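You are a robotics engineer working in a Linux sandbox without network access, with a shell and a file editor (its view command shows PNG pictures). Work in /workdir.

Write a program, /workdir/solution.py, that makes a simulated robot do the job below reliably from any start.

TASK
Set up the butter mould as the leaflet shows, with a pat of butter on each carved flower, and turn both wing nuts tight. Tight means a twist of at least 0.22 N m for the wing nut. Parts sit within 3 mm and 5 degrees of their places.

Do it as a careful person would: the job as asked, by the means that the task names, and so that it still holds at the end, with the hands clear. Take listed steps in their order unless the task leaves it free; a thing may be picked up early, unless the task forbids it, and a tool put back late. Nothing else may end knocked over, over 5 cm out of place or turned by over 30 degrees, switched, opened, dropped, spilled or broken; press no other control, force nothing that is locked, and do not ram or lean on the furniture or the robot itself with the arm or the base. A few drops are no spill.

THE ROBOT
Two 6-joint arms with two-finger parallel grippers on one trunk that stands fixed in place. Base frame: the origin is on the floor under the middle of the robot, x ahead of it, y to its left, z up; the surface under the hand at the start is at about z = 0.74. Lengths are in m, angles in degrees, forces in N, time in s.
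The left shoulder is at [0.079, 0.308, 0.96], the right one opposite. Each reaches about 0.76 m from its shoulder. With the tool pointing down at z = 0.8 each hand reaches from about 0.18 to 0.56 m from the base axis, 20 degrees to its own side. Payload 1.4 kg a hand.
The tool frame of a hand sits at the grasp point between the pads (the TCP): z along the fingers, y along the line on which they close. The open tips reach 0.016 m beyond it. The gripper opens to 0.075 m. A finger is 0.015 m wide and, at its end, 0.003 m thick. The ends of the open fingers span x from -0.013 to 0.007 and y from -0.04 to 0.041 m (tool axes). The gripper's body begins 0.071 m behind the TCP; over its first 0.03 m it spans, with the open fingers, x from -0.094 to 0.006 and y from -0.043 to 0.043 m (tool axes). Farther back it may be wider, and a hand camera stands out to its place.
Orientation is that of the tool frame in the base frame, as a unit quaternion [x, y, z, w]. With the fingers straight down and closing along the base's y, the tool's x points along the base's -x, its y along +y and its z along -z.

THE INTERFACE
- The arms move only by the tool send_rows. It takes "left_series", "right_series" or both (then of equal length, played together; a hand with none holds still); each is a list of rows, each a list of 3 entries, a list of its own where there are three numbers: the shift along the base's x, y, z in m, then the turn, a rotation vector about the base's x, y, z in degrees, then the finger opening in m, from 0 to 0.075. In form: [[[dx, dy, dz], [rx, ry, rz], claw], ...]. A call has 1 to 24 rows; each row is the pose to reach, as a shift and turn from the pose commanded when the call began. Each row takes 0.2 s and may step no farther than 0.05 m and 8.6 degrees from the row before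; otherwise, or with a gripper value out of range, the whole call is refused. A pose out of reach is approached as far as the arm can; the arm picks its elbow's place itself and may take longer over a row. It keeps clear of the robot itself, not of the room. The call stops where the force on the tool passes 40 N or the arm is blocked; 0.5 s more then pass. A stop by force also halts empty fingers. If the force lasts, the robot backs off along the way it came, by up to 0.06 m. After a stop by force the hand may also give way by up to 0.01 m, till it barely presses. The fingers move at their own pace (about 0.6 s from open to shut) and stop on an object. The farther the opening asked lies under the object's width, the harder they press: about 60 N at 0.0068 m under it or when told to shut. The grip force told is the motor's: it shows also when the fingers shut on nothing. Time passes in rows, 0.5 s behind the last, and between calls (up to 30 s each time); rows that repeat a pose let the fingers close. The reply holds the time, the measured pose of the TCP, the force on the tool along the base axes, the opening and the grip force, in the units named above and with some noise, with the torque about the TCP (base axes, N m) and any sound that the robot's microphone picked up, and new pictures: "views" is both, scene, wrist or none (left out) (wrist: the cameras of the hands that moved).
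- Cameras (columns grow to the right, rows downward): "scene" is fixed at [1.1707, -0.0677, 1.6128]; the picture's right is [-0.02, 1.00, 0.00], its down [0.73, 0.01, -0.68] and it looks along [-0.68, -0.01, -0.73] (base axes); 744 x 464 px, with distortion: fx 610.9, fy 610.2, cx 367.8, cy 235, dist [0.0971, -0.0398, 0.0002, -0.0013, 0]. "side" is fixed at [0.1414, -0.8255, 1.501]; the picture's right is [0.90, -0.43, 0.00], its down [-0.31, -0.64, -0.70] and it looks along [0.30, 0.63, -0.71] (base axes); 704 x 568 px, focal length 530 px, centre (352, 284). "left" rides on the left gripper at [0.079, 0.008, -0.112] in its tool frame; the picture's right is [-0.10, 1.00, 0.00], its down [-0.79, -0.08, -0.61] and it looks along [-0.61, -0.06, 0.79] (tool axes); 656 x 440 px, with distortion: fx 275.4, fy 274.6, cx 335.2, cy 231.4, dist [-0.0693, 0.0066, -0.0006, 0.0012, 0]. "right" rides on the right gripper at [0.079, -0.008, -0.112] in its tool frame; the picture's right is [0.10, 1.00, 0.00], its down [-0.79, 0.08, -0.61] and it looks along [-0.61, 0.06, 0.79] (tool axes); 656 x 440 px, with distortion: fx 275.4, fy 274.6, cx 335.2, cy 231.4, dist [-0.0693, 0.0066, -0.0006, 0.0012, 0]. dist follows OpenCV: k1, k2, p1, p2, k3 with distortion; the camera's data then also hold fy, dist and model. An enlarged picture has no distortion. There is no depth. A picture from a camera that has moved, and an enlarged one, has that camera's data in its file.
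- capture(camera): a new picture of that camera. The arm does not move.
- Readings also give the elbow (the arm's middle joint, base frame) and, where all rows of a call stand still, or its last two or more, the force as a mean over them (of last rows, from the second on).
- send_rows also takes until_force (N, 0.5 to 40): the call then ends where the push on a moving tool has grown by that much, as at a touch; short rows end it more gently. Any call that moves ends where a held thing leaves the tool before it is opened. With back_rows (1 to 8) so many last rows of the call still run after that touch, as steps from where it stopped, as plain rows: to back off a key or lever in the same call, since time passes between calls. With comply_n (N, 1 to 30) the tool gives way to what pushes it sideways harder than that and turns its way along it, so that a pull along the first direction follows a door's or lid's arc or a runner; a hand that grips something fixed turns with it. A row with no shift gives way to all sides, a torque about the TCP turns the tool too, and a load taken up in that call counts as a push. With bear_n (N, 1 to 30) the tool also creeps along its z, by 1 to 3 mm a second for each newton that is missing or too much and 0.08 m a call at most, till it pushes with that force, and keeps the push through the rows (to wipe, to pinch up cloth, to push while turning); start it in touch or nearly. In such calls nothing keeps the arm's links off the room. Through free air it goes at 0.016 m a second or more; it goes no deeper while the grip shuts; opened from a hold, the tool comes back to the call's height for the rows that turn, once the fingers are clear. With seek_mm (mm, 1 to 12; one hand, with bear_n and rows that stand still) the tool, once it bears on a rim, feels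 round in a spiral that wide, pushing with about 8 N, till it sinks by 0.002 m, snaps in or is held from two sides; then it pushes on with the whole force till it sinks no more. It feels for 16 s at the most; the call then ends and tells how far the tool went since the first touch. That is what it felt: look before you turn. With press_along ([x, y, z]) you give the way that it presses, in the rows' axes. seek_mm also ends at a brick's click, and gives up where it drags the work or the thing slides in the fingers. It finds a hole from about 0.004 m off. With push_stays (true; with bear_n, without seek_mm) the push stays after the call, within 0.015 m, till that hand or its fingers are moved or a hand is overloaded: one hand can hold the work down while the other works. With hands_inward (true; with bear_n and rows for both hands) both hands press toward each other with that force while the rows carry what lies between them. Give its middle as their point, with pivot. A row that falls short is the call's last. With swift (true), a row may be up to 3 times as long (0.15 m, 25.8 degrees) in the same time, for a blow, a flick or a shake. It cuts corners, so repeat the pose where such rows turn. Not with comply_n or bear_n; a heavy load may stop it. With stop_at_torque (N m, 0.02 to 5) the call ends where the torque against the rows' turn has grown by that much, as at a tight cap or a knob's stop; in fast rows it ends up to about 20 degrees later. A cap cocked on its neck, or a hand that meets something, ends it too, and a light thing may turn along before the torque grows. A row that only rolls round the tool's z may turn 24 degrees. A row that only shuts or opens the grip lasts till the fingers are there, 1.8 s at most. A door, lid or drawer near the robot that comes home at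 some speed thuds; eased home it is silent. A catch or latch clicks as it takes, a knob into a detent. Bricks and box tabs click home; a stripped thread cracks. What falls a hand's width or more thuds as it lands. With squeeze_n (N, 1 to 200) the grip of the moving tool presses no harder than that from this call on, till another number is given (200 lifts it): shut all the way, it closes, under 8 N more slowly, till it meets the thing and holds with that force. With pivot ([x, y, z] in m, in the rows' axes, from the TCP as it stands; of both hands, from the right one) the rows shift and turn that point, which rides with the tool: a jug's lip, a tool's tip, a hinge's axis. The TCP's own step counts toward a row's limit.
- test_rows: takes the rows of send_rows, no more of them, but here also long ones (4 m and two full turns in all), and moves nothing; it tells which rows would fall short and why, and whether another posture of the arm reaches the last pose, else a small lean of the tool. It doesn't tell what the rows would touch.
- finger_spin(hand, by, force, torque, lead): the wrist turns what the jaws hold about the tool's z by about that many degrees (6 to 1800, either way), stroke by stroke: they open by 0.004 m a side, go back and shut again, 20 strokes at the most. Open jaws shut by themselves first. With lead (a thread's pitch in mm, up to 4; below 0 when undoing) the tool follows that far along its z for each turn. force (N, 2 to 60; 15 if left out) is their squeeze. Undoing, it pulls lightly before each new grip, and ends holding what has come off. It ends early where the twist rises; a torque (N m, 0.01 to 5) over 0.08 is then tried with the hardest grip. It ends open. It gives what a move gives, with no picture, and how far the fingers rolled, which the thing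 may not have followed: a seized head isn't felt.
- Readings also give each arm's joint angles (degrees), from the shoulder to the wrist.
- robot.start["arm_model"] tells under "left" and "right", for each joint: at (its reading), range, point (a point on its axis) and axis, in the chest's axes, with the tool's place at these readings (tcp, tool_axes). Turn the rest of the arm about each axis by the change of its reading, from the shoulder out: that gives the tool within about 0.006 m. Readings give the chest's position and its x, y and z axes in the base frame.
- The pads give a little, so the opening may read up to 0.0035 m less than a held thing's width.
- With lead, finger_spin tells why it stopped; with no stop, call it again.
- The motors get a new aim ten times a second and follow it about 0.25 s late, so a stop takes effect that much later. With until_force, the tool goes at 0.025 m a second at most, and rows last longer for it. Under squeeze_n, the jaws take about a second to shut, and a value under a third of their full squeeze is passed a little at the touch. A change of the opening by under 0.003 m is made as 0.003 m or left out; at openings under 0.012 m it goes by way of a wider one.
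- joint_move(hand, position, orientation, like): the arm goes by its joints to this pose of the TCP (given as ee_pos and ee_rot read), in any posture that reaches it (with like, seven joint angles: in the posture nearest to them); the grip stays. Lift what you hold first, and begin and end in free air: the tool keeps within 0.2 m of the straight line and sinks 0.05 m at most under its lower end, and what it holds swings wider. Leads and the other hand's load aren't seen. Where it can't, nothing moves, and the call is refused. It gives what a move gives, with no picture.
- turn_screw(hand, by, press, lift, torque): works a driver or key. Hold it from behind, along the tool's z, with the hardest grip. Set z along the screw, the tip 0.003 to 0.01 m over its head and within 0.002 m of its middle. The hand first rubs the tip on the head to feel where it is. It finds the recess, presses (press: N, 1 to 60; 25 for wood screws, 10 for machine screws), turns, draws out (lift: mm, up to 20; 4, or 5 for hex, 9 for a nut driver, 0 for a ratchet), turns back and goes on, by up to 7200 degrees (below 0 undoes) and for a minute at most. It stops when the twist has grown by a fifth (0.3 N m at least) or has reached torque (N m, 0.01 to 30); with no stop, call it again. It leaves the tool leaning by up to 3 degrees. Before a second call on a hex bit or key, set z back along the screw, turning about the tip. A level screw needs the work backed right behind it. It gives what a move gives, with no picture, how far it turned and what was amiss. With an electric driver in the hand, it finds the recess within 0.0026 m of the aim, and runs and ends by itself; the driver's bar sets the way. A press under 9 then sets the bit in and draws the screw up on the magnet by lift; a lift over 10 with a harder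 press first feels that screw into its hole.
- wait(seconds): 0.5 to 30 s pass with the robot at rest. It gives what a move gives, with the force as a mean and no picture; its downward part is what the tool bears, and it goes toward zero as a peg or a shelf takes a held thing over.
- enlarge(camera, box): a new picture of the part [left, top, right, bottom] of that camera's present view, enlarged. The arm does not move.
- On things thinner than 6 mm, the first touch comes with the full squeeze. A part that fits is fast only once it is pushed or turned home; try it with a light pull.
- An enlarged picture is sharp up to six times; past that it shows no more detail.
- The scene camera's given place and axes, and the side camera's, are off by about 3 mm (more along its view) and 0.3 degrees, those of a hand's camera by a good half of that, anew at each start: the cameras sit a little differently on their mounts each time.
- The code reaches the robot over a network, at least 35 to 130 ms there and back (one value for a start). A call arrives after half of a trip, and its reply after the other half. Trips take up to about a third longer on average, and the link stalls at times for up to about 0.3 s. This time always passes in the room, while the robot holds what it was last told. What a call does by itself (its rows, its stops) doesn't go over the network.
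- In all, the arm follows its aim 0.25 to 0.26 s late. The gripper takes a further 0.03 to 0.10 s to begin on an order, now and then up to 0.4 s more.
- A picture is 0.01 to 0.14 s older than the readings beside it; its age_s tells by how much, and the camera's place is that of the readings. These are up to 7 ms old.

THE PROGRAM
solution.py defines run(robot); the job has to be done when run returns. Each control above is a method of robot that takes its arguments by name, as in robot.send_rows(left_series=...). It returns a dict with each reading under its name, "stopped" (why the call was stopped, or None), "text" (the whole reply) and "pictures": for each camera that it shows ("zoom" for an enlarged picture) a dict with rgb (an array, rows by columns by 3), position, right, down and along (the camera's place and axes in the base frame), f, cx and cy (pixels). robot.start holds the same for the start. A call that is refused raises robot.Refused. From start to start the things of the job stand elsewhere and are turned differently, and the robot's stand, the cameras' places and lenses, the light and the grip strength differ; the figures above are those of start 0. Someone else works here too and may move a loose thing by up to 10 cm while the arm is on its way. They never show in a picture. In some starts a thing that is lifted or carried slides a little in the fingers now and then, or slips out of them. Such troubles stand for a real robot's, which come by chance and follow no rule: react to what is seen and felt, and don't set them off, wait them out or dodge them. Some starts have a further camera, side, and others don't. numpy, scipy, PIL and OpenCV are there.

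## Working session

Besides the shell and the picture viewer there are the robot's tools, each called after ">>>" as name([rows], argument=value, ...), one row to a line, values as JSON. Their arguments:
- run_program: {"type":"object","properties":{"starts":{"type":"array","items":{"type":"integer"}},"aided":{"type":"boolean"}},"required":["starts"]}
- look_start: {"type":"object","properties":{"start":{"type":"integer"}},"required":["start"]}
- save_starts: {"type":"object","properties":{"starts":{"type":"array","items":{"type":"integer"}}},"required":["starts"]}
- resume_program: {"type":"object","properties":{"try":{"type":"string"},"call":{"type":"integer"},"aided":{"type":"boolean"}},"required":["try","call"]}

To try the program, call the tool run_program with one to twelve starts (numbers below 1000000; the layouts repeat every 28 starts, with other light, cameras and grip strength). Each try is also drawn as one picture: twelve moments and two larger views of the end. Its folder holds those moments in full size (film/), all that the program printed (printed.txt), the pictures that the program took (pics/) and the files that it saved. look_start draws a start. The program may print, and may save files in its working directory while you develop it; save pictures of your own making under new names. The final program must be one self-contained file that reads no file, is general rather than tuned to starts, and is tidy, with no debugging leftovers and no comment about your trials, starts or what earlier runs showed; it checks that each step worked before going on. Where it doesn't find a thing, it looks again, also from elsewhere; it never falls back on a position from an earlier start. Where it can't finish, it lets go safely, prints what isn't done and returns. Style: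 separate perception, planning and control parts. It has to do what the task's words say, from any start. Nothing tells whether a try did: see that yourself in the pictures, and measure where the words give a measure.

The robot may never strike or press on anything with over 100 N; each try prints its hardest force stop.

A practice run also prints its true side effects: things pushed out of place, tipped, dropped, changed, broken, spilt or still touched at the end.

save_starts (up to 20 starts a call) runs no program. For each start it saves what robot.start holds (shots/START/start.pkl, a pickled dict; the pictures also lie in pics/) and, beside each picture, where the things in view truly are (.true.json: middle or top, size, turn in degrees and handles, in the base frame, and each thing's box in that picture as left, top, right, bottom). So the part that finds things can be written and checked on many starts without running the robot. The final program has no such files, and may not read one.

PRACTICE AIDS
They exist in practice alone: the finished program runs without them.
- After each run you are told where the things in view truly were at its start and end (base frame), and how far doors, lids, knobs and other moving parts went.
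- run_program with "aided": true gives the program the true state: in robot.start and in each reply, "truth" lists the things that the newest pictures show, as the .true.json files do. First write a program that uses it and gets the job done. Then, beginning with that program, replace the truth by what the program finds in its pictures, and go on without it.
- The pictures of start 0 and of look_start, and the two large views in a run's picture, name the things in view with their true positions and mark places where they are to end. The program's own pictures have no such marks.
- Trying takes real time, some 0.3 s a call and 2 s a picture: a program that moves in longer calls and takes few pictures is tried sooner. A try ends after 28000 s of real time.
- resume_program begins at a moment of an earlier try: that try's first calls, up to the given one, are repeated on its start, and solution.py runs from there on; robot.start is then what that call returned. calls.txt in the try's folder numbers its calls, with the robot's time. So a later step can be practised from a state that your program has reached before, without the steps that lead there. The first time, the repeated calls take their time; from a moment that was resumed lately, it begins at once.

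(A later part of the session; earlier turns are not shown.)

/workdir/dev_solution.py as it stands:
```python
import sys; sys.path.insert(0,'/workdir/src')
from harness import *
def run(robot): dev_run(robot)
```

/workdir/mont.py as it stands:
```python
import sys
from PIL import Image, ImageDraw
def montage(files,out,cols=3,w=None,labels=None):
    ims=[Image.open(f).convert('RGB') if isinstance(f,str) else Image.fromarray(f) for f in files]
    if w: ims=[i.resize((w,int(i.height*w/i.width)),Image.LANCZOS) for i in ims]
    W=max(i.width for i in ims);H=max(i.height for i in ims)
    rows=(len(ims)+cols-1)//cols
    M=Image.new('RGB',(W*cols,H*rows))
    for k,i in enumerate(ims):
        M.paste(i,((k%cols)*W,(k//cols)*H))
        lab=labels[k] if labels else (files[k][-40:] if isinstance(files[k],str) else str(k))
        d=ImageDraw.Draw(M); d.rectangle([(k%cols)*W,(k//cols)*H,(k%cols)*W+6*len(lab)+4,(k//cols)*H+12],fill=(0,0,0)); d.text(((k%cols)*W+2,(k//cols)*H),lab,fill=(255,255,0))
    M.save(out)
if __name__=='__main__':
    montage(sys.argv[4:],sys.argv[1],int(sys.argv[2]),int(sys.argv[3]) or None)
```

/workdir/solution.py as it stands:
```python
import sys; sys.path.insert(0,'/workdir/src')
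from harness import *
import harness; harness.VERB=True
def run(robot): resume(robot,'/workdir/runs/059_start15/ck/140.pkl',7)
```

```bash
cd /workdir; grep -v "look \|glance" runs/060_start15/log.txt | cut -c1-200 | head -50; ls runs/060_start15/ov | head -30 | tr '\n' ' '
```

```text
[143 356s] spot long side was [448.3 161.0 740.0] ('q 0.97 share 1.00', '[489.5 157.7 744.8]', 122, 90) [([0.517, 0.167, 0.745], -59.0, 90), ([0.366, 0.401, 0.776], -18.0, 0)]
CK 143 544s real 11s cpu
[143 356s] === move long side left cost 0.0 lean 10 w 10 [358.8 404.1 747.9] -> [402.0 21.1 758.0] True 
[147 375s] grasp miss [0.9 -0.2 0.1] [-0.1 0.2 -0.0]
[148 376s] width 9.3 10.0
[151 384s] align [-3.4 -0.8 23.9] [-0.1 0.3 0.0]
[153 385s] down [-6.8 0.7 23.4] [-0.5 2.1 -0.1] entry 0 cmd 23 F [-4.2 3.0 -0.5] off [0.0 0.0 0.0] T z38 t2
[155 394s] down [-5.1 3.1 7.8] [0.4 1.8 0.3] entry 0 cmd 0 F [1.9 -0.4 0.6] off [0.0 0.0 0.0] T z24 t2
[157 402s] down [-5.5 -0.0 3.6] [0.5 2.4 -0.4] entry 0 cmd 0 F [-3.3 3.1 -0.1] off [0.0 0.0 0.0] T z19 t3
[158 405s] down [0.5 0.3 -1.3] [0.4 -0.1 -0.3] entry 0 cmd -3 F [0.4 -0.4 -0.1] off [0.0 0.0 0.0] T z18 t1
[160 409s] placed [-0.2 0.2 -0.1] [-0.3 -0.2 -0.2]
    truth [0.403, 0.017, 0.786] -81.0 0 [0.758, 0.814] est [402.4 21.5 785.9] -80.6
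CK 160 652s real 17s cpu
[160 409s] === move long side left cost 25.6 lean 2 w 56 [489.2 158.1 744.5] -> [560.0 120.0 745.0] False 
[163 416s] grasp miss [-0.3 0.3 0.6] [0.5 0.2 -0.1]
[164 418s] width 55.0 56.0
[167 427s] tilt 89.99
CK 169 695s real 20s cpu
[169 430s] === move long side left cost 9.0 lean -46 w 67 [560.2 121.8 743.3] -> [540.0 180.0 740.0] False 
[175 444s] grasp miss [1.6 1.1 0.2] [0.0 -0.2 0.0]
[176 445s] width 66.1 67.1
[179 454s] tilt 0.5
CK 181 748s real 23s cpu
[181 458s] === move long side left cost 0.2 lean 20 w 10 [540.4 180.4 738.4] -> [343.6 11.4 758.3] True 
[186 469s] grasp miss [0.4 0.7 0.2] [0.1 -0.0 0.3]
[187 470s] width 9.3 10.0
[190 478s] align [2.2 0.3 24.3] [0.0 -0.3 0.2]
[192 480s] down [-4.3 2.0 27.0] [0.2 1.9 0.2] entry 0 cmd 23 F [0.2 1.0 -1.5] off [0.0 0.0 0.0] T z43 t2
[194 489s] down [-6.5 0.4 4.2] [-0.4 1.8 0.0] entry 0 cmd 0 F [-0.8 0.2 -0.7] off [0.0 0.0 0.0] T z20 t2
[195 493s] down [-0.6 -0.1 -1.2] [0.3 0.2 0.1] entry 0 cmd -3 F [1.1 -0.5 -0.2] off [0.0 0.0 0.0] T z18 t0
[197 496s] placed [0.2 0.1 -0.5] [0.5 0.2 0.0]
    truth [0.346, 0.009, 0.786] -81.0 0 [0.758, 0.814] est [343.5 11.9 785.8] 99.9
CK 197 831s real 28s cpu
[197 496s] === move cross board left cost 0.0 lean 10 w 10 [342.3 356.1 748.1] -> [371.9 16.4 764.1] True 
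[200 505s] grasp miss [0.8 -0.4 -0.1] [-0.2 0.1 -0.1]
[201 506s] width 9.1 10.0
[204 514s] align [-2.8 0.4 58.0] [0.2 0.4 -0.1]
[206 516s] align [-0.5 1.1 54.2] [0.4 0.1 0.2]
[207 519s] down [-0.0 1.3 42.1] [0.2 -0.0 0.2] entry 50 cmd 43 F [-1.1 1.2 -0.5] off [0.0 0.0 0.0] T z66 t0
[208 522s] down [0.4 1.4 27.2] [-0.2 -0.4 0.2] entry 22 cmd 15 F [-0.3 -0.6 7.2] off [0.0 0.0 0.0] T z51 t0
[210 526s] down [0.3 0.3 13.8] [-0.0 0.1 -0.1] entry 22 cmd 15 F [-1.8 1.9 1.6] off [-0.3 -1.0 -0.1] T z37 t0
[211 529s] down [0.3 0.3 -0.1] [-0.0 0.0 -0.1] entry 0 cmd 0 F [1.1 -1.2 3.0] off [-0.3 -1.0 -0.1] T z24 t0
[213 532s] placed [0.2 0.5 -0.1] [0.2 0.1 0.0]
    truth [0.375, 0.014, 0.789] 9.0 0 [0.764, 0.814] est [372.3 16.8 789.1] 9.8
CK 213 907s real 36s cpu
[213 532s] === move cross board left cost 0.4 lean 20 w 10 [328.1 307.9 748.2] -> [385.3 -60.6 764.2] True 
[216 540s] grasp miss [0.8 0.4 0.2] [-0.3 0.0 0.1]
[217 542s] width 9.1 10.0
[220 551s] align [-1.2 -2.0 60.3] [-0.4 0.1 0.0]
[222 553s] align [-0.8 -0.2 52.3] [-0.2 0.0 -0.1]
143.jpg 144.jpg 145.jpg 146.jpg 149.jpg 150.jpg 151.jpg 152.jpg 153.jpg 155.jpg 157.jpg 158.jpg 160.jpg 161.jpg 162.jpg 163.jpg 165.jpg 169.jpg 170.jpg 171.jpg 172.jpg 177.jpg 181.jpg 182.jpg 183.jpg 184.jpg 188.jpg 189.jpg 190.jpg 191.jpg 
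```

```bash
cd /workdir && cp dev_solution.py solution.py && cp -r src v/src_backup6 && cat sumlog.sh && df -h /workdir | tail -1 && du -sh runs
```

```text
#!/bin/bash
# usage: sumlog.sh 042
for d in runs/$1_*; do echo "== $d $(grep CK $d/log.txt | tail -1)"; awk '/=== move/{m=$0} /TROUBLE|STUCK|CRASH|thud|out of reach|spot|STOP.*force|blocked/{if(m!=""){print m; m=""}; print}' $d/log.txt | cut -c1-${2:-170} | head -${3:-30}; done
/dev/vda        252G   15G   67G  18% /
12G	runs
```

>>> run_program(starts=[4,13,18,19], aided=true)

```text
start 4: the program ran to its end; ended at 1057 s after 413 calls; force stops 0; side effects: none; picture: runs/061_start4/film.png
truly, at the start (base frame, m): mould base middle [0.371, 0.197, 0.8], turned -176.0 degrees; long side middle [0.285, 0.645, 0.776], turned 0.0 degrees; long side middle [0.285, 0.595, 0.776], turned 0.0 degrees; cross board middle [0.285, 0.545, 0.773], turned 0.0 degrees; cross board middle [0.285, 0.495, 0.773], turned 0.0 degrees; cross board middle [0.285, 0.445, 0.773], turned 0.0 degrees; carved plate middle [0.446, 0.403, 0.746], turned -159.0 degrees; butter pat middle [0.302, -0.029, 0.762], turned 1.0 degrees; pressing block middle [0.427, 0.504, 0.756], turned -49.0 degrees; carved plate middle [0.628, -0.12, 0.746], turned 30.0 degrees; butter pat middle [0.304, -0.115, 0.762], turned 1.0 degrees; pressing block middle [0.48, 0.039, 0.756], turned 157.0 degrees; press bar middle [0.363, -0.244, 0.747], turned -23.0 degrees; wing nut middle [0.214, 0.365, 0.749], turned 174.0 degrees; wing nut middle [0.183, 0.486, 0.749], turned 72.0 degrees; butter slate middle [0.303, -0.072, 0.744], turned -89.0 degrees
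truly, at the end (base frame, m): mould base middle [0.371, 0.197, 0.8], turned -176.0 degrees; long side middle [0.374, 0.168, 0.786], turned 4.0 degrees; long side middle [0.369, 0.225, 0.786], turned 4.0 degrees; cross board middle [0.371, 0.196, 0.789], turned -86.0 degrees; cross board middle [0.293, 0.191, 0.789], turned -86.0 degrees; cross board middle [0.449, 0.202, 0.789], turned -86.0 degrees; carved plate middle [0.332, 0.193, 0.77], turned -176.0 degrees; butter pat middle [0.33, 0.193, 0.79], turned 4.0 degrees; pressing block middle [0.333, 0.193, 0.82], turned -176.0 degrees; carved plate middle [0.41, 0.199, 0.77], turned 4.0 degrees; butter pat middle [0.411, 0.2, 0.79], turned 3.0 degrees; pressing block middle [0.41, 0.2, 0.82], turned 4.0 degrees; press bar middle [0.371, 0.197, 0.844], turned 4.0 degrees; wing nut middle [0.485, -0.201, 0.751], turned 24.0 degrees; wing nut middle [0.489, 0.205, 0.862], turned 61.0 degrees; little fir middle [0.28, -0.465, 0.767], turned -90.0 degrees
calls 413 troubles 5 ['STUCK there is no way to fetch a wing nut'] Not done: wing nut

start 13: the program ran to its end; ended at 1335 s after 526 calls; force stops 0; side effects: none; picture: runs/061_start13/film.png
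truly, at the start (base frame, m): mould base middle [0.638, 0.001, 0.8], turned -86.0 degrees; long side middle [0.495, 0.411, 0.776], turned 2.0 degrees; long side middle [0.497, 0.361, 0.776], turned 2.0 degrees; cross board middle [0.498, 0.311, 0.773], turned 2.0 degrees; cross board middle [0.5, 0.261, 0.773], turned 2.0 degrees; cross board middle [0.501, 0.211, 0.773], turned 2.0 degrees; carved plate middle [0.676, 0.315, 0.746], turned -76.0 degrees; butter pat middle [0.525, -0.252, 0.762], turned 16.0 degrees; pressing block middle [0.493, -0.06, 0.756], turned 119.0 degrees; carved plate middle [0.647, -0.474, 0.746], turned 83.0 degrees; butter pat middle [0.548, -0.335, 0.762], turned 16.0 degrees; pressing block middle [0.666, -0.337, 0.756], turned -123.0 degrees; press bar middle [0.408, -0.339, 0.747], turned -79.0 degrees; wing nut middle [0.396, 0.277, 0.749], turned 141.0 degrees; wing nut middle [0.393, -0.009, 0.749], turned -177.0 degrees; little fir middle [0.48, -0.64, 0.767], turned -90.0 degrees
truly, at the end (base frame, m): mould base middle [0.458, -0.008, 0.8], turned -91.0 degrees; long side middle [0.487, -0.008, 0.786], turned -91.0 degrees; long side middle [0.429, -0.007, 0.786], turned -91.0 degrees; cross board middle [0.458, -0.007, 0.789], turned -2.0 degrees; cross board middle [0.456, -0.086, 0.789], turned -1.0 degrees; cross board middle [0.459, 0.071, 0.789], turned -2.0 degrees; carved plate middle [0.459, 0.032, 0.77], turned -91.0 degrees; butter pat middle [0.458, 0.033, 0.79], turned 91.0 degrees; pressing block middle [0.457, -0.047, 0.82], turned 89.0 degrees; carved plate middle [0.457, -0.046, 0.77], turned 88.0 degrees; butter pat middle [0.459, -0.048, 0.79], turned 89.0 degrees; pressing block middle [0.459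, 0.032, 0.82], turned -91.0 degrees; press bar middle [0.457, -0.007, 0.844], turned 89.0 degrees; wing nut middle [0.461, 0.11, 0.862], turned 52.0 degrees; wing nut middle [0.455, -0.126, 0.862], turned -78.0 degrees; board stand middle [0.498, 0.311, 0.75], turned -88.0 degrees
calls 526 troubles 2 [] The mould is set up and both wing nuts are tight.

start 18: the program ran to its end; ended at 1365 s after 518 calls; force stops 0; side effects: bm butter1 broken; picture: runs/061_start18/film.png
truly, at the start (base frame, m): mould base middle [0.512, 0.038, 0.8], turned -89.0 degrees; long side middle [0.414, 0.437, 0.776], turned 31.0 degrees; long side middle [0.44, 0.394, 0.776], turned 31.0 degrees; cross board middle [0.466, 0.351, 0.773], turned 31.0 degrees; cross board middle [0.492, 0.309, 0.773], turned 31.0 degrees; cross board middle [0.518, 0.266, 0.773], turned 31.0 degrees; carved plate middle [0.764, 0.393, 0.746], turned -94.0 degrees; butter pat middle [0.461, -0.181, 0.762], turned -6.0 degrees; pressing block middle [0.389, 0.146, 0.756], turned -139.0 degrees; carved plate middle [0.469, -0.377, 0.746], turned 41.0 degrees; butter pat middle [0.453, -0.266, 0.762], turned -6.0 degrees; pressing block middle [0.687, -0.345, 0.756], turned 83.0 degrees; press bar middle [0.351, -0.214, 0.747], turned 95.0 degrees; wing nut middle [0.372, -0.014, 0.749], turned -106.0 degrees; wing nut middle [0.685, -0.212, 0.749], turned 127.0 degrees; butter slate middle [0.457, -0.224, 0.744], turned -96.0 degrees
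truly, at the end (base frame, m): mould base middle [0.368, 0.089, 0.8], turned -90.0 degrees; long side middle [0.397, 0.089, 0.786], turned -90.0 degrees; long side middle [0.339, 0.089, 0.786], turned -90.0 degrees; cross board middle [0.367, 0.089, 0.789], turned 0.0 degrees; cross board middle [0.367, 0.011, 0.789], turned 0.0 degrees; cross board middle [0.368, 0.167, 0.789], turned 0.0 degrees; carved plate middle [0.368, 0.128, 0.77], turned -90.0 degrees; butter pat middle [0.368, 0.049, 0.79], turned 90.0 degrees; pressing block middle [0.367, 0.05, 0.82], turned -90.0 degrees; carved plate middle [0.368, 0.05, 0.77], turned 90.0 degrees; butter pat middle [0.365, 0.13, 0.79], turned 90.0 degrees; pressing block middle [0.368, 0.127, 0.82], turned 90.0 degrees; press bar middle [0.367, 0.088, 0.844], turned 90.0 degrees; wing nut middle [0.369, 0.207, 0.862], turned -70.0 degrees; wing nut middle [0.367, -0.029, 0.862], turned 117.0 degrees; little fir middle [0.38, -0.59, 0.767], turned -90.0 degrees
calls 518 troubles 2 [] The mould is set up and both wing nuts are tight.

start 19: the program ran to its end; ended at 1084 s after 422 calls; force stops 0; side effects: none; picture: runs/061_start19/film.png
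truly, at the start (base frame, m): mould base middle [0.408, 0.063, 0.8], turned 150.0 degrees; long side middle [0.397, 0.495, 0.776], turned 12.0 degrees; long side middle [0.408, 0.446, 0.776], turned 12.0 degrees; cross board middle [0.418, 0.397, 0.773], turned 12.0 degrees; cross board middle [0.429, 0.348, 0.773], turned 12.0 degrees; cross board middle [0.439, 0.3, 0.773], turned 12.0 degrees; carved plate middle [0.656, 0.388, 0.746], turned -96.0 degrees; butter pat middle [0.275, -0.141, 0.762], turned 21.0 degrees; pressing block middle [0.574, 0.254, 0.756], turned 81.0 degrees; carved plate middle [0.648, -0.225, 0.746], turned -180.0 degrees; butter pat middle [0.306, -0.222, 0.762], turned 21.0 degrees; pressing block middle [0.468, -0.163, 0.756], turned 175.0 degrees; press bar middle [0.449, -0.379, 0.747], turned -168.0 degrees; wing nut middle [0.236, 0.304, 0.749], turned -111.0 degrees; wing nut middle [0.27, 0.232, 0.749], turned -65.0 degrees; butter slate middle [0.291, -0.181, 0.744], turned -69.0 degrees
truly, at the end (base frame, m): mould base middle [0.389, 0.049, 0.8], turned 107.0 degrees; long side middle [0.417, 0.057, 0.786], turned -73.0 degrees; long side middle [0.362, 0.041, 0.786], turned -73.0 degrees; cross board middle [0.389, 0.049, 0.789], turned 17.0 degrees; cross board middle [0.412, -0.026, 0.789], turned 17.0 degrees; cross board middle [0.367, 0.123, 0.789], turned 17.0 degrees; carved plate middle [0.378, 0.086, 0.77], turned -73.0 degrees; butter pat middle [0.401, 0.011, 0.79], turned 105.0 degrees; pressing block middle [0.378, 0.086, 0.82], turned 107.0 degrees; carved plate middle [0.4, 0.012, 0.77], turned -73.0 degrees; butter pat middle [0.379, 0.086, 0.79], turned -73.0 degrees; pressing block middle [0.401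, 0.013, 0.82], turned -73.0 degrees; press bar middle [0.388, 0.05, 0.844], turned -73.0 degrees; wing nut middle [0.355, 0.312, 0.748], turned -45.0 degrees; wing nut middle [0.424, -0.064, 0.862], turned 118.0 degrees; little fir middle [0.33, -0.54, 0.767], turned -90.0 degrees
calls 422 troubles 6 ['STUCK there is no way to fetch a wing nut'] Not done: wing nut
```

```bash
cd /workdir; ./sumlog.sh 061 190 24
```

```text
== runs/061_start13 CK 525 3076s real 204s cpu
[42 151s] === move wing nut left cost 6.2 lean 34 w 46 [397.7 224.4 748.4] -> [400.0 280.0 743.9] False 
[49] TROUBLE stopped in row 4 (left hand): the held thing left the tool; the commanded pose is now the measured one
[53 170s] spot wing nut was [396.9 223.4 749.0] ('q 0.95 share 1.00', '[396.9 225.4 748.7]', -10, 90) [([0.397, 0.214, 0.749], -10.0, 90), ([0.408, -0.59, 0.749], -40.0, 90)]
[63 196s] === move wing nut right cost 4.7 lean 44 w 46 [419.3 -580.2 748.9] -> [420.0 -600.0 743.9] False 
[72] TROUBLE the grip on the wing nut failed
[75 218s] spot wing nut was [420.2 -580.4 747.6] ('q 0.91 share 1.00', '[428.7 -582.5 748.1]', -22, 90) [([0.403, 0.24, 0.751], 35.0, 0), ([0.42, -0.594, 0.749], -23.0, 90)]
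[126 334s] === move press bar left cost 4.1 lean 39 w 28 [410.0 -336.2 740.1] -> [644.3 308.5 879.1] True 
[155 401s] spot carved plate was [612.9 296.5 739.4] ('q 1.00 share 1.00', '[614.1 296.1 739.4]', 112, 0) [([0.619, 0.291, 0.746], -68.0, 0), ([0.456, -0.047, 0.77], 90.0, 0)]
== runs/061_start18 CK 515 3175s real 216s cpu
[36 138s] === move press bar left cost 4.4 lean 45 w 28 [354.6 -215.9 739.9] -> [745.5 382.8 879.5] True 
[64 200s] spot carved plate was [655.5 374.4 739.9] ('q 1.00 share 1.00', '[654.6 372.3 739.9]', 96, 0) [([0.647, 0.376, 0.746], -84.0, 0), ([0.469, -0.377, 0.746], 41.0, 0)]
[76 232s] === move wing nut right cost 4.4 lean 44 w 46 [318.5 -541.8 748.4] -> [320.0 -540.0 743.9] False 
[84] TROUBLE the part has left the fingers
[87 254s] spot wing nut was [313.4 -538.5 749.0] ('q 0.47 share 0.56', '[480.5 -385.9 749.5]', 164, 84) [([0.312, 0.444, 0.751], 39.0, 0), ([0.341, -0.516, 0.748], 102.0, 122)]
[88 261s] spot wing nut was [313.4 -538.5 749.0] ('q 0.94 share 1.00', '[329.4 -520.5 754.0]', 102, 123) [([0.312, 0.444, 0.751], 39.0, 0), ([0.341, -0.516, 0.748], 102.0, 122)]
[103 294s] === move carved plate right cost 0.1 lean 10 w 46 [468.0 -381.5 740.1] -> [372.8 46.7 764.2] True 
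[106] TROUBLE the carved plate is not where it should be
[109 310s] spot carved plate was [468.1 -381.4 740.1] ('q 1.00 share 1.00', '[460.3 -463.9 739.9]', 43, 0) [([0.647, 0.376, 0.746], -84.0, 0), ([0.463, -0.459, 0.746], 43.0, 0)]
== runs/061_start19 STUCK there is no way to fetch a wing nut
[45 152s] === move wing nut left cost 4.2 lean 54 w 46 [302.2 280.4 748.3] -> [300.0 280.0 743.9] False 
  [54] > heard: thud
[54] TROUBLE stopped in row 6 (left hand): the held thing left the tool; the commanded pose is now the measured one
[56 174s] spot wing nut was [289.8 271.7 749.0] ('q 0.92 share 0.81', '[343.5 300.9 754.1]', 135, 123) [([0.355, 0.312, 0.748], -45.0, 122), ([0.413, -0.233, 0.751], 5.0, 0)]
[101 277s] === move long side left cost 0.0 lean 10 w 10 [394.0 490.4 747.7] -> [408.9 53.5 757.7] True 
[108] TROUBLE the long side is not where it should be
[115] TROUBLE the long side is not where it should be
[122] TROUBLE the long side is not where it should be
[125 328s] spot long side was [586.5 388.3 739.9] ('q 0.96 share 0.79', '[564.4 346.4 740.0]', 63, 1) [([0.569, 0.353, 0.768], 63.0, 0), ([0.408, 0.446, 0.776], 12.0, 0)]
[125 328s] === move long side left cost 0.0 lean 10 w 10 [404.0 441.2 747.5] -> [408.9 53.5 757.7] True 
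[132] TROUBLE the part has left the fingers
[135 355s] spot long side was [446.3 335.4 740.0] ('q 0.49 share 0.68', '[502.4 412.3 801.6]', 9, 12) [([0.569, 0.353, 0.768], 63.0, 0), ([0.458, 0.421, 0.775], 11.0, 25)]
[136 367s] spot long side was [446.3 335.4 740.0] ('q 0.11 share 0.56', '[451.6 423.7 748.2]', 10, 1) [([0.569, 0.353, 0.768], 63.0, 0), ([0.458, 0.421, 0.775], 11.0, 25)]
[137 378s] spot long side was [446.3 335.4 740.0] ('q 0.95 share 0.93', '[457.1 438.3 746.0]', 9, 32) [([0.569, 0.353, 0.768], 63.0, 0), ([0.458, 0.421, 0.775], 11.0, 25)]
[158 441s] === move long side left cost 1.1 lean 20 w 10 [452.3 428.8 749.5] -> [352.8 37.6 758.0] True 
[162] TROUBLE the long side is not where it should be
[165 455s] spot long side was [452.1 428.1 749.5] ('q 0.19 share 1.00', '[449.9 548.8 740.0]', -1, 2) [([0.416, 0.058, 0.786], -73.0, 0), ([0.457, 0.424, 0.775], 12.0, 31)]
[166 467s] spot long side was [452.2 428.1 749.5] ('q 0.94 share 0.80', '[451.5 432.2 749.0]', 12, 30) [([0.416, 0.058, 0.786], -73.0, 0), ([0.457, 0.424, 0.775], 12.0, 31)]
[324 800s] === move wing nut right cost 0.0 lean 0 w 18 [400.2 -239.9 739.7] -> [413.9 -69.9 857.8] True 
STUCK there is no way to fetch a wing nut
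== runs/061_start4 STUCK there is no way to fetch a wing nut
[31 117s] === move wing nut left cost 4.8 lean 54 w 46 [244.4 342.5 748.6] -> [480.0 -200.0 743.9] False 
[33] TROUBLE the wing nut is not where it should be
[36 127s] spot wing nut was [244.5 342.5 748.5] ('q 0.90 share 1.00', '[247.3 342.3 754.0]', 95, 123) [([0.26, 0.341, 0.748], 95.0, 122), ([0.183, 0.486, 0.749], 72.0, 90)]
[46 154s] === move wing nut left cost 6.3 lean 54 w 46 [419.3 322.8 748.3] -> [480.0 -200.0 743.9] False 
  [60] > left hand out of reach, approached as far as the arm can: row 18 (row 18: the arm would meet the other arm; short by 0.029 m and 6.0 degrees)
  [60] > right hand out of reach, approached as far as the arm can: row 18 (row 18: the arm would meet the other arm; short by 0.03 m and 2.0 degrees)
[60] TROUBLE a pose is out of reach
Trouble: a pose is out of reach
  [62] > left hand out of reach, approached as far as the arm can: row 4 (row 4: the arm would meet the other arm; short by 0.004 m and 0.0 degrees)
  [64] > right hand out of reach, approached as far as the arm can: row 1 (row 1: the arm would meet the other arm; short by 0.011 m and 1.0 degrees)
  [66] STOP stopped in row 19 (left hand): the arm was blocked (arm near the other arm); the commanded pose is now the measured one
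  [66] > left hand out of reach, approached as far as the arm can: row 18 (row 18: the arm would meet the other arm; short by 0.02 m and 4.0 degrees)
  [66] > right hand out of reach, approached as far as the arm can: row 18 (row 18: the arm would meet the other arm; short by 0.022 m and 2.0 degrees)
  [66] > stopped in row 19 (left hand): the arm was blocked (arm near the other arm); the commanded pose is now the measured one
[66] TROUBLE stopped in row 19 (left hand): the arm was blocked (arm near the other arm); the commanded pose is now the measured one
Trouble: stopped in row 19 (left hand): the arm was blocked (arm near the other arm); the commanded pose is now the measured one
  [70] STOP stopped in row 18 (left hand): the arm was blocked (arm near the other arm); the commanded pose is now the measured one
  [70] > left hand out of reach, approached as far as the arm can: row 18 (row 18: the arm would meet the other arm; short by 0.02 m and 4.0 degrees)
  [70] > right hand out of reach, approached as far as the arm can: row 18 (row 18: the arm would meet the other arm; short by 0.022 m and 2.0 degrees)
  [70] > stopped in row 18 (left hand): the arm was blocked (arm near the other arm); the commanded pose is now the measured one
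[70] TROUBLE stopped in row 18 (left hand): the arm was blocked (arm near the other arm); the commanded pose is now the measured one
Trouble: stopped in row 18 (left hand): the arm was blocked (arm near the other arm); the commanded pose is now the measured one
[245 612s] === move pressing block left cost 0.0 lean 10 w 20 [337.8 340.6 740.7] -> [406.8 204.5 803.7] True 
[277] TROUBLE the pressing block does not go in
```

```bash
cd /workdir && awk '/=== move butter/{p=1} /=== move pressing/{p=0} p' runs/061_start18/log.txt | cut -c1-200; grep -n "heard" runs/061_start18/log.txt | head; tail -5 runs/061_start18/printed.txt | cut -c1-300
```

```text
[220 574s] === move butter pat right cost 0.1 lean 20 w 44 [463.9 -187.8 747.5] -> [375.7 44.6 799.4] True 
[222 582s] look r butte 1.00/91 | bad: ['leafl']
[224 585s] grasp miss [-0.6 -0.4 0.4] [-0.2 0.1 -0.1]
[225 587s] width 41.4 44.0
[227 594s] look r butte 0.91/97 base 0.96/174 | bad: ['leafl']
[228 596s] look r butte 0.87/98 base 0.97/169 | bad: ['leafl']
[228 596s] align [-1.1 -1.5 47.0] [0.2 0.2 -0.1]
[230 598s] look r butte 0.89/98 base 0.96/165 | bad: ['leafl']
[230 598s] align [0.9 0.7 41.2] [-0.1 -0.2 0.1]
[231 601s] look r butte 0.96/65 base 0.92/168 | bad: ['leafl']
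[232 601s] glance butte 0.75/87 base 0.93/307 | bad: []
[232 601s] down [-0.4 1.5 31.0] [-0.2 -0.7 0.2] entry 38 cmd 31 F [-0.1 0.1 0.0] off [0.0 0.0 0.0] T z67 t1
[233 603s] look r butte 0.95/58 base 0.91/192 | bad: ['leafl']
[233 603s] down [-0.6 1.4 21.5] [0.4 -0.3 0.2] entry 0 cmd 0 F [-0.6 -1.3 -1.1] off [0.0 0.0 0.0] T z57 t2
[235 607s] look r butte 0.92/41 base 0.96/178 | bad: ['leafl']
[235 607s] placed [-0.6 -0.0 -1.3] [-0.2 0.1 0.2]
    truth [0.37, 0.049, 0.79] 90.0 0 [0.776, 0.804] est [374.9 43.8 789.1] 88.5
CK 235 1230s real 150s cpu
[235 607s] === move butter pat right cost 0.4 lean 30 w 44 [452.8 -274.1 747.5] -> [377.4 122.3 799.4] True 
[238 616s] grasp miss [0.4 0.0 1.1] [-0.2 0.2 -0.1]
[239 618s] width 42.9 44.0
[240 620s] look r butte 0.53/103 | bad: ['butte']
[242 626s] look r butte 0.77/97 base 0.95/128 | bad: ['leafl']
[243 628s] look r butte 0.80/95 base 0.96/134 | bad: ['leafl']
[244 629s] look r butte 0.78/95 base 0.97/126 | bad: ['leafl']
[244 629s] align [0.0 1.1 45.2] [0.2 -0.3 -0.1]
[245 629s] glance butte 0.10/185 base 0.94/247 | bad: ['butte']
[246 632s] look r butte 0.81/96 base 0.95/136 | bad: ['leafl']
[246 632s] align [1.0 -0.7 40.5] [-0.0 -0.0 -0.0]
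[247 635s] look r butte 0.83/63 base 0.96/145 | bad: ['leafl']
[248 635s] glance butte 0.12/90 base 0.95/326 | bad: ['butte']
[248 635s] down [1.3 1.0 30.4] [0.1 4.0 0.1] entry 38 cmd 31 F [0.4 0.6 0.3] off [0.0 0.0 0.0] T z70 t5
[249 638s] look r butte 0.94/61 base 0.84/135 | bad: ['leafl']
[249 638s] down [6.1 0.8 29.4] [-0.5 4.1 0.5] entry 0 cmd 0 F [1.4 2.3 0.7] off [0.0 0.0 0.0] T z69 t5
[251 642s] look r butte 0.82/38 base 0.97/137 | bad: ['leafl']
[251 642s] placed [-0.4 0.0 -1.1] [-0.2 0.1 0.2]
    truth [0.367, 0.128, 0.805] 89.0 33 [0.776, 0.834] est [377.1 121.3 789.3] 88.4
CK 251 1325s real 158s cpu
calls 518 troubles 2 [] The mould is set up and both wing nuts are tight.
```

```bash
cd /workdir && ls runs/061_start18/ov | awk '$1>="239" && $1<="262"' | tr '\n' ' '; python mont.py /tmp/a.png 3 600 runs/061_start18/ov/{240,246,245,248,249,251}.jpg; sed -n '/=== move pressing block/,$p' runs/061_start18/log.txt | grep -v "bad: \['leafl'\]" | awk '/\[2[5-9][0-9] /' | cut -c1-170 | head -40
```

```text
240.jpg 241.jpg 242.jpg 243.jpg 244.jpg 245.jpg 246.jpg 247.jpg 248.jpg 249.jpg 251.jpg 253.jpg 254.jpg 255.jpg 257.jpg 258.jpg 259.jpg 260.jpg 261.jpg [251 642s] placed [-0.4 0.0 -1.1] [-0.2 0.1 0.2]
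[251 642s] === move pressing block right cost 0.1 lean 20 w 20 [355.7 -463.6 740.9] -> [374.7 43.8 804.4] True 
[255 652s] grasp miss [0.2 -0.7 -0.3] [-0.2 0.3 -0.2]
[256 653s] width 20.4 20.4
[258 661s] look r press 0.93/127 base 0.97/334 | bad: ['butte']
[259 663s] look r press 0.95/128 base 0.97/371 | bad: ['butte']
[259 663s] align [-2.6 -1.4 17.9] [0.2 0.3 0.1]
[261 665s] look r press 0.89/125 base 0.97/400 | bad: ['butte']
[261 665s] align [-0.8 0.5 11.7] [0.3 0.0 0.2]
[262 669s] look r press 0.78/79 base 0.98/417 | bad: ['butte']
[262 669s] down [0.2 -0.2 4.1] [-0.1 -0.2 -0.2] entry 10 cmd 3 F [-0.9 0.6 -0.4] off [0.0 0.0 0.0] T z67 t1
[263 671s] look r press 0.90/76 base 0.97/428 | bad: ['butte']
[263 671s] down [0.5 -0.6 0.8] [-0.5 -0.3 -0.2] entry 0 cmd 0 F [0.0 -0.3 1.2] off [0.0 0.0 0.0] T z63 t1
[265 675s] look r press 0.92/109 base 0.96/292 | bad: ['butte']
[265 675s] placed [0.1 -1.0 0.7] [-0.5 0.3 -0.4]
[265 675s] === move pressing block right cost 1.2 lean 50 w 20 [684.4 -358.8 740.0] -> [376.8 122.0 804.4] True 
[268 683s] grasp miss [0.5 0.8 0.6] [0.0 -0.0 0.0]
[269 684s] width 20.4 20.4
[271 691s] look r press 0.83/131 base 0.93/192 | bad: ['butte']
[272 693s] look r press 0.84/132 base 0.95/175 | bad: ['butte']
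[272 693s] align [2.8 -2.2 29.7] [-1.3 -0.2 0.5]
[274 696s] look r press 0.81/130 base 0.94/180 | bad: ['butte']
[275 698s] look r press 0.73/79 base 0.92/278 | bad: []
[276 699s] look r press 0.75/73 base 0.91/275 | bad: []
[276 699s] align [-1.2 1.0 6.7] [1.2 -0.1 -0.5]
[277 702s] look r press 0.65/68 base 0.88/283 | bad: []
[277 702s] down [-0.4 -1.0 -0.4] [-1.3 -0.1 -0.4] entry 10 cmd 3 F [0.0 -0.6 2.8] off [0.0 0.0 0.0] T z63 t1
[278 704s] look r press 0.72/68 base 0.89/281 | bad: []
[278 704s] down [0.4 -1.7 -0.3] [-1.9 -0.0 -0.4] entry 0 cmd 0 F [-1.1 -1.9 3.7] off [0.0 0.0 0.0] T z63 t1
[280 708s] placed [-1.0 -1.8 0.5] [-0.1 -0.2 0.2]
[280 708s] === move press bar right cost 0.3 lean 30 w 28 [349.4 -217.3 740.0] -> [375.6 82.5 837.5] True 
[284 719s] grasp miss [-0.4 0.3 1.1] [-0.2 0.5 0.3]
[285 721s] width 27.0 28.0
[286 723s] look r press 0.90/105 | bad: ['base']
[288 729s] align [-0.7 -1.8 34.3] [0.5 0.3 -0.1]
[290 731s] align [-0.2 0.6 27.0] [0.6 0.2 0.1]
[291 734s] down [0.0 -0.1 17.8] [0.2 0.3 0.1] entry 23 cmd 16 F [-0.6 -0.7 0.0] off [0.0 0.0 0.0] T z115 t0
[292 736s] down [-0.4 0.3 -0.4] [0.2 -0.1 0.1] entry 0 cmd 0 F [-1.1 -0.6 0.4] off [0.0 0.0 0.0] T z97 t0
[294 740s] placed [-0.1 0.1 0.1] [-0.2 0.3 -0.1]
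[294 740s] === move wing nut left cost 0.0 lean 0 w 18 [326.0 439.1 740.4] -> [379.2 199.6 858.5] True 
```

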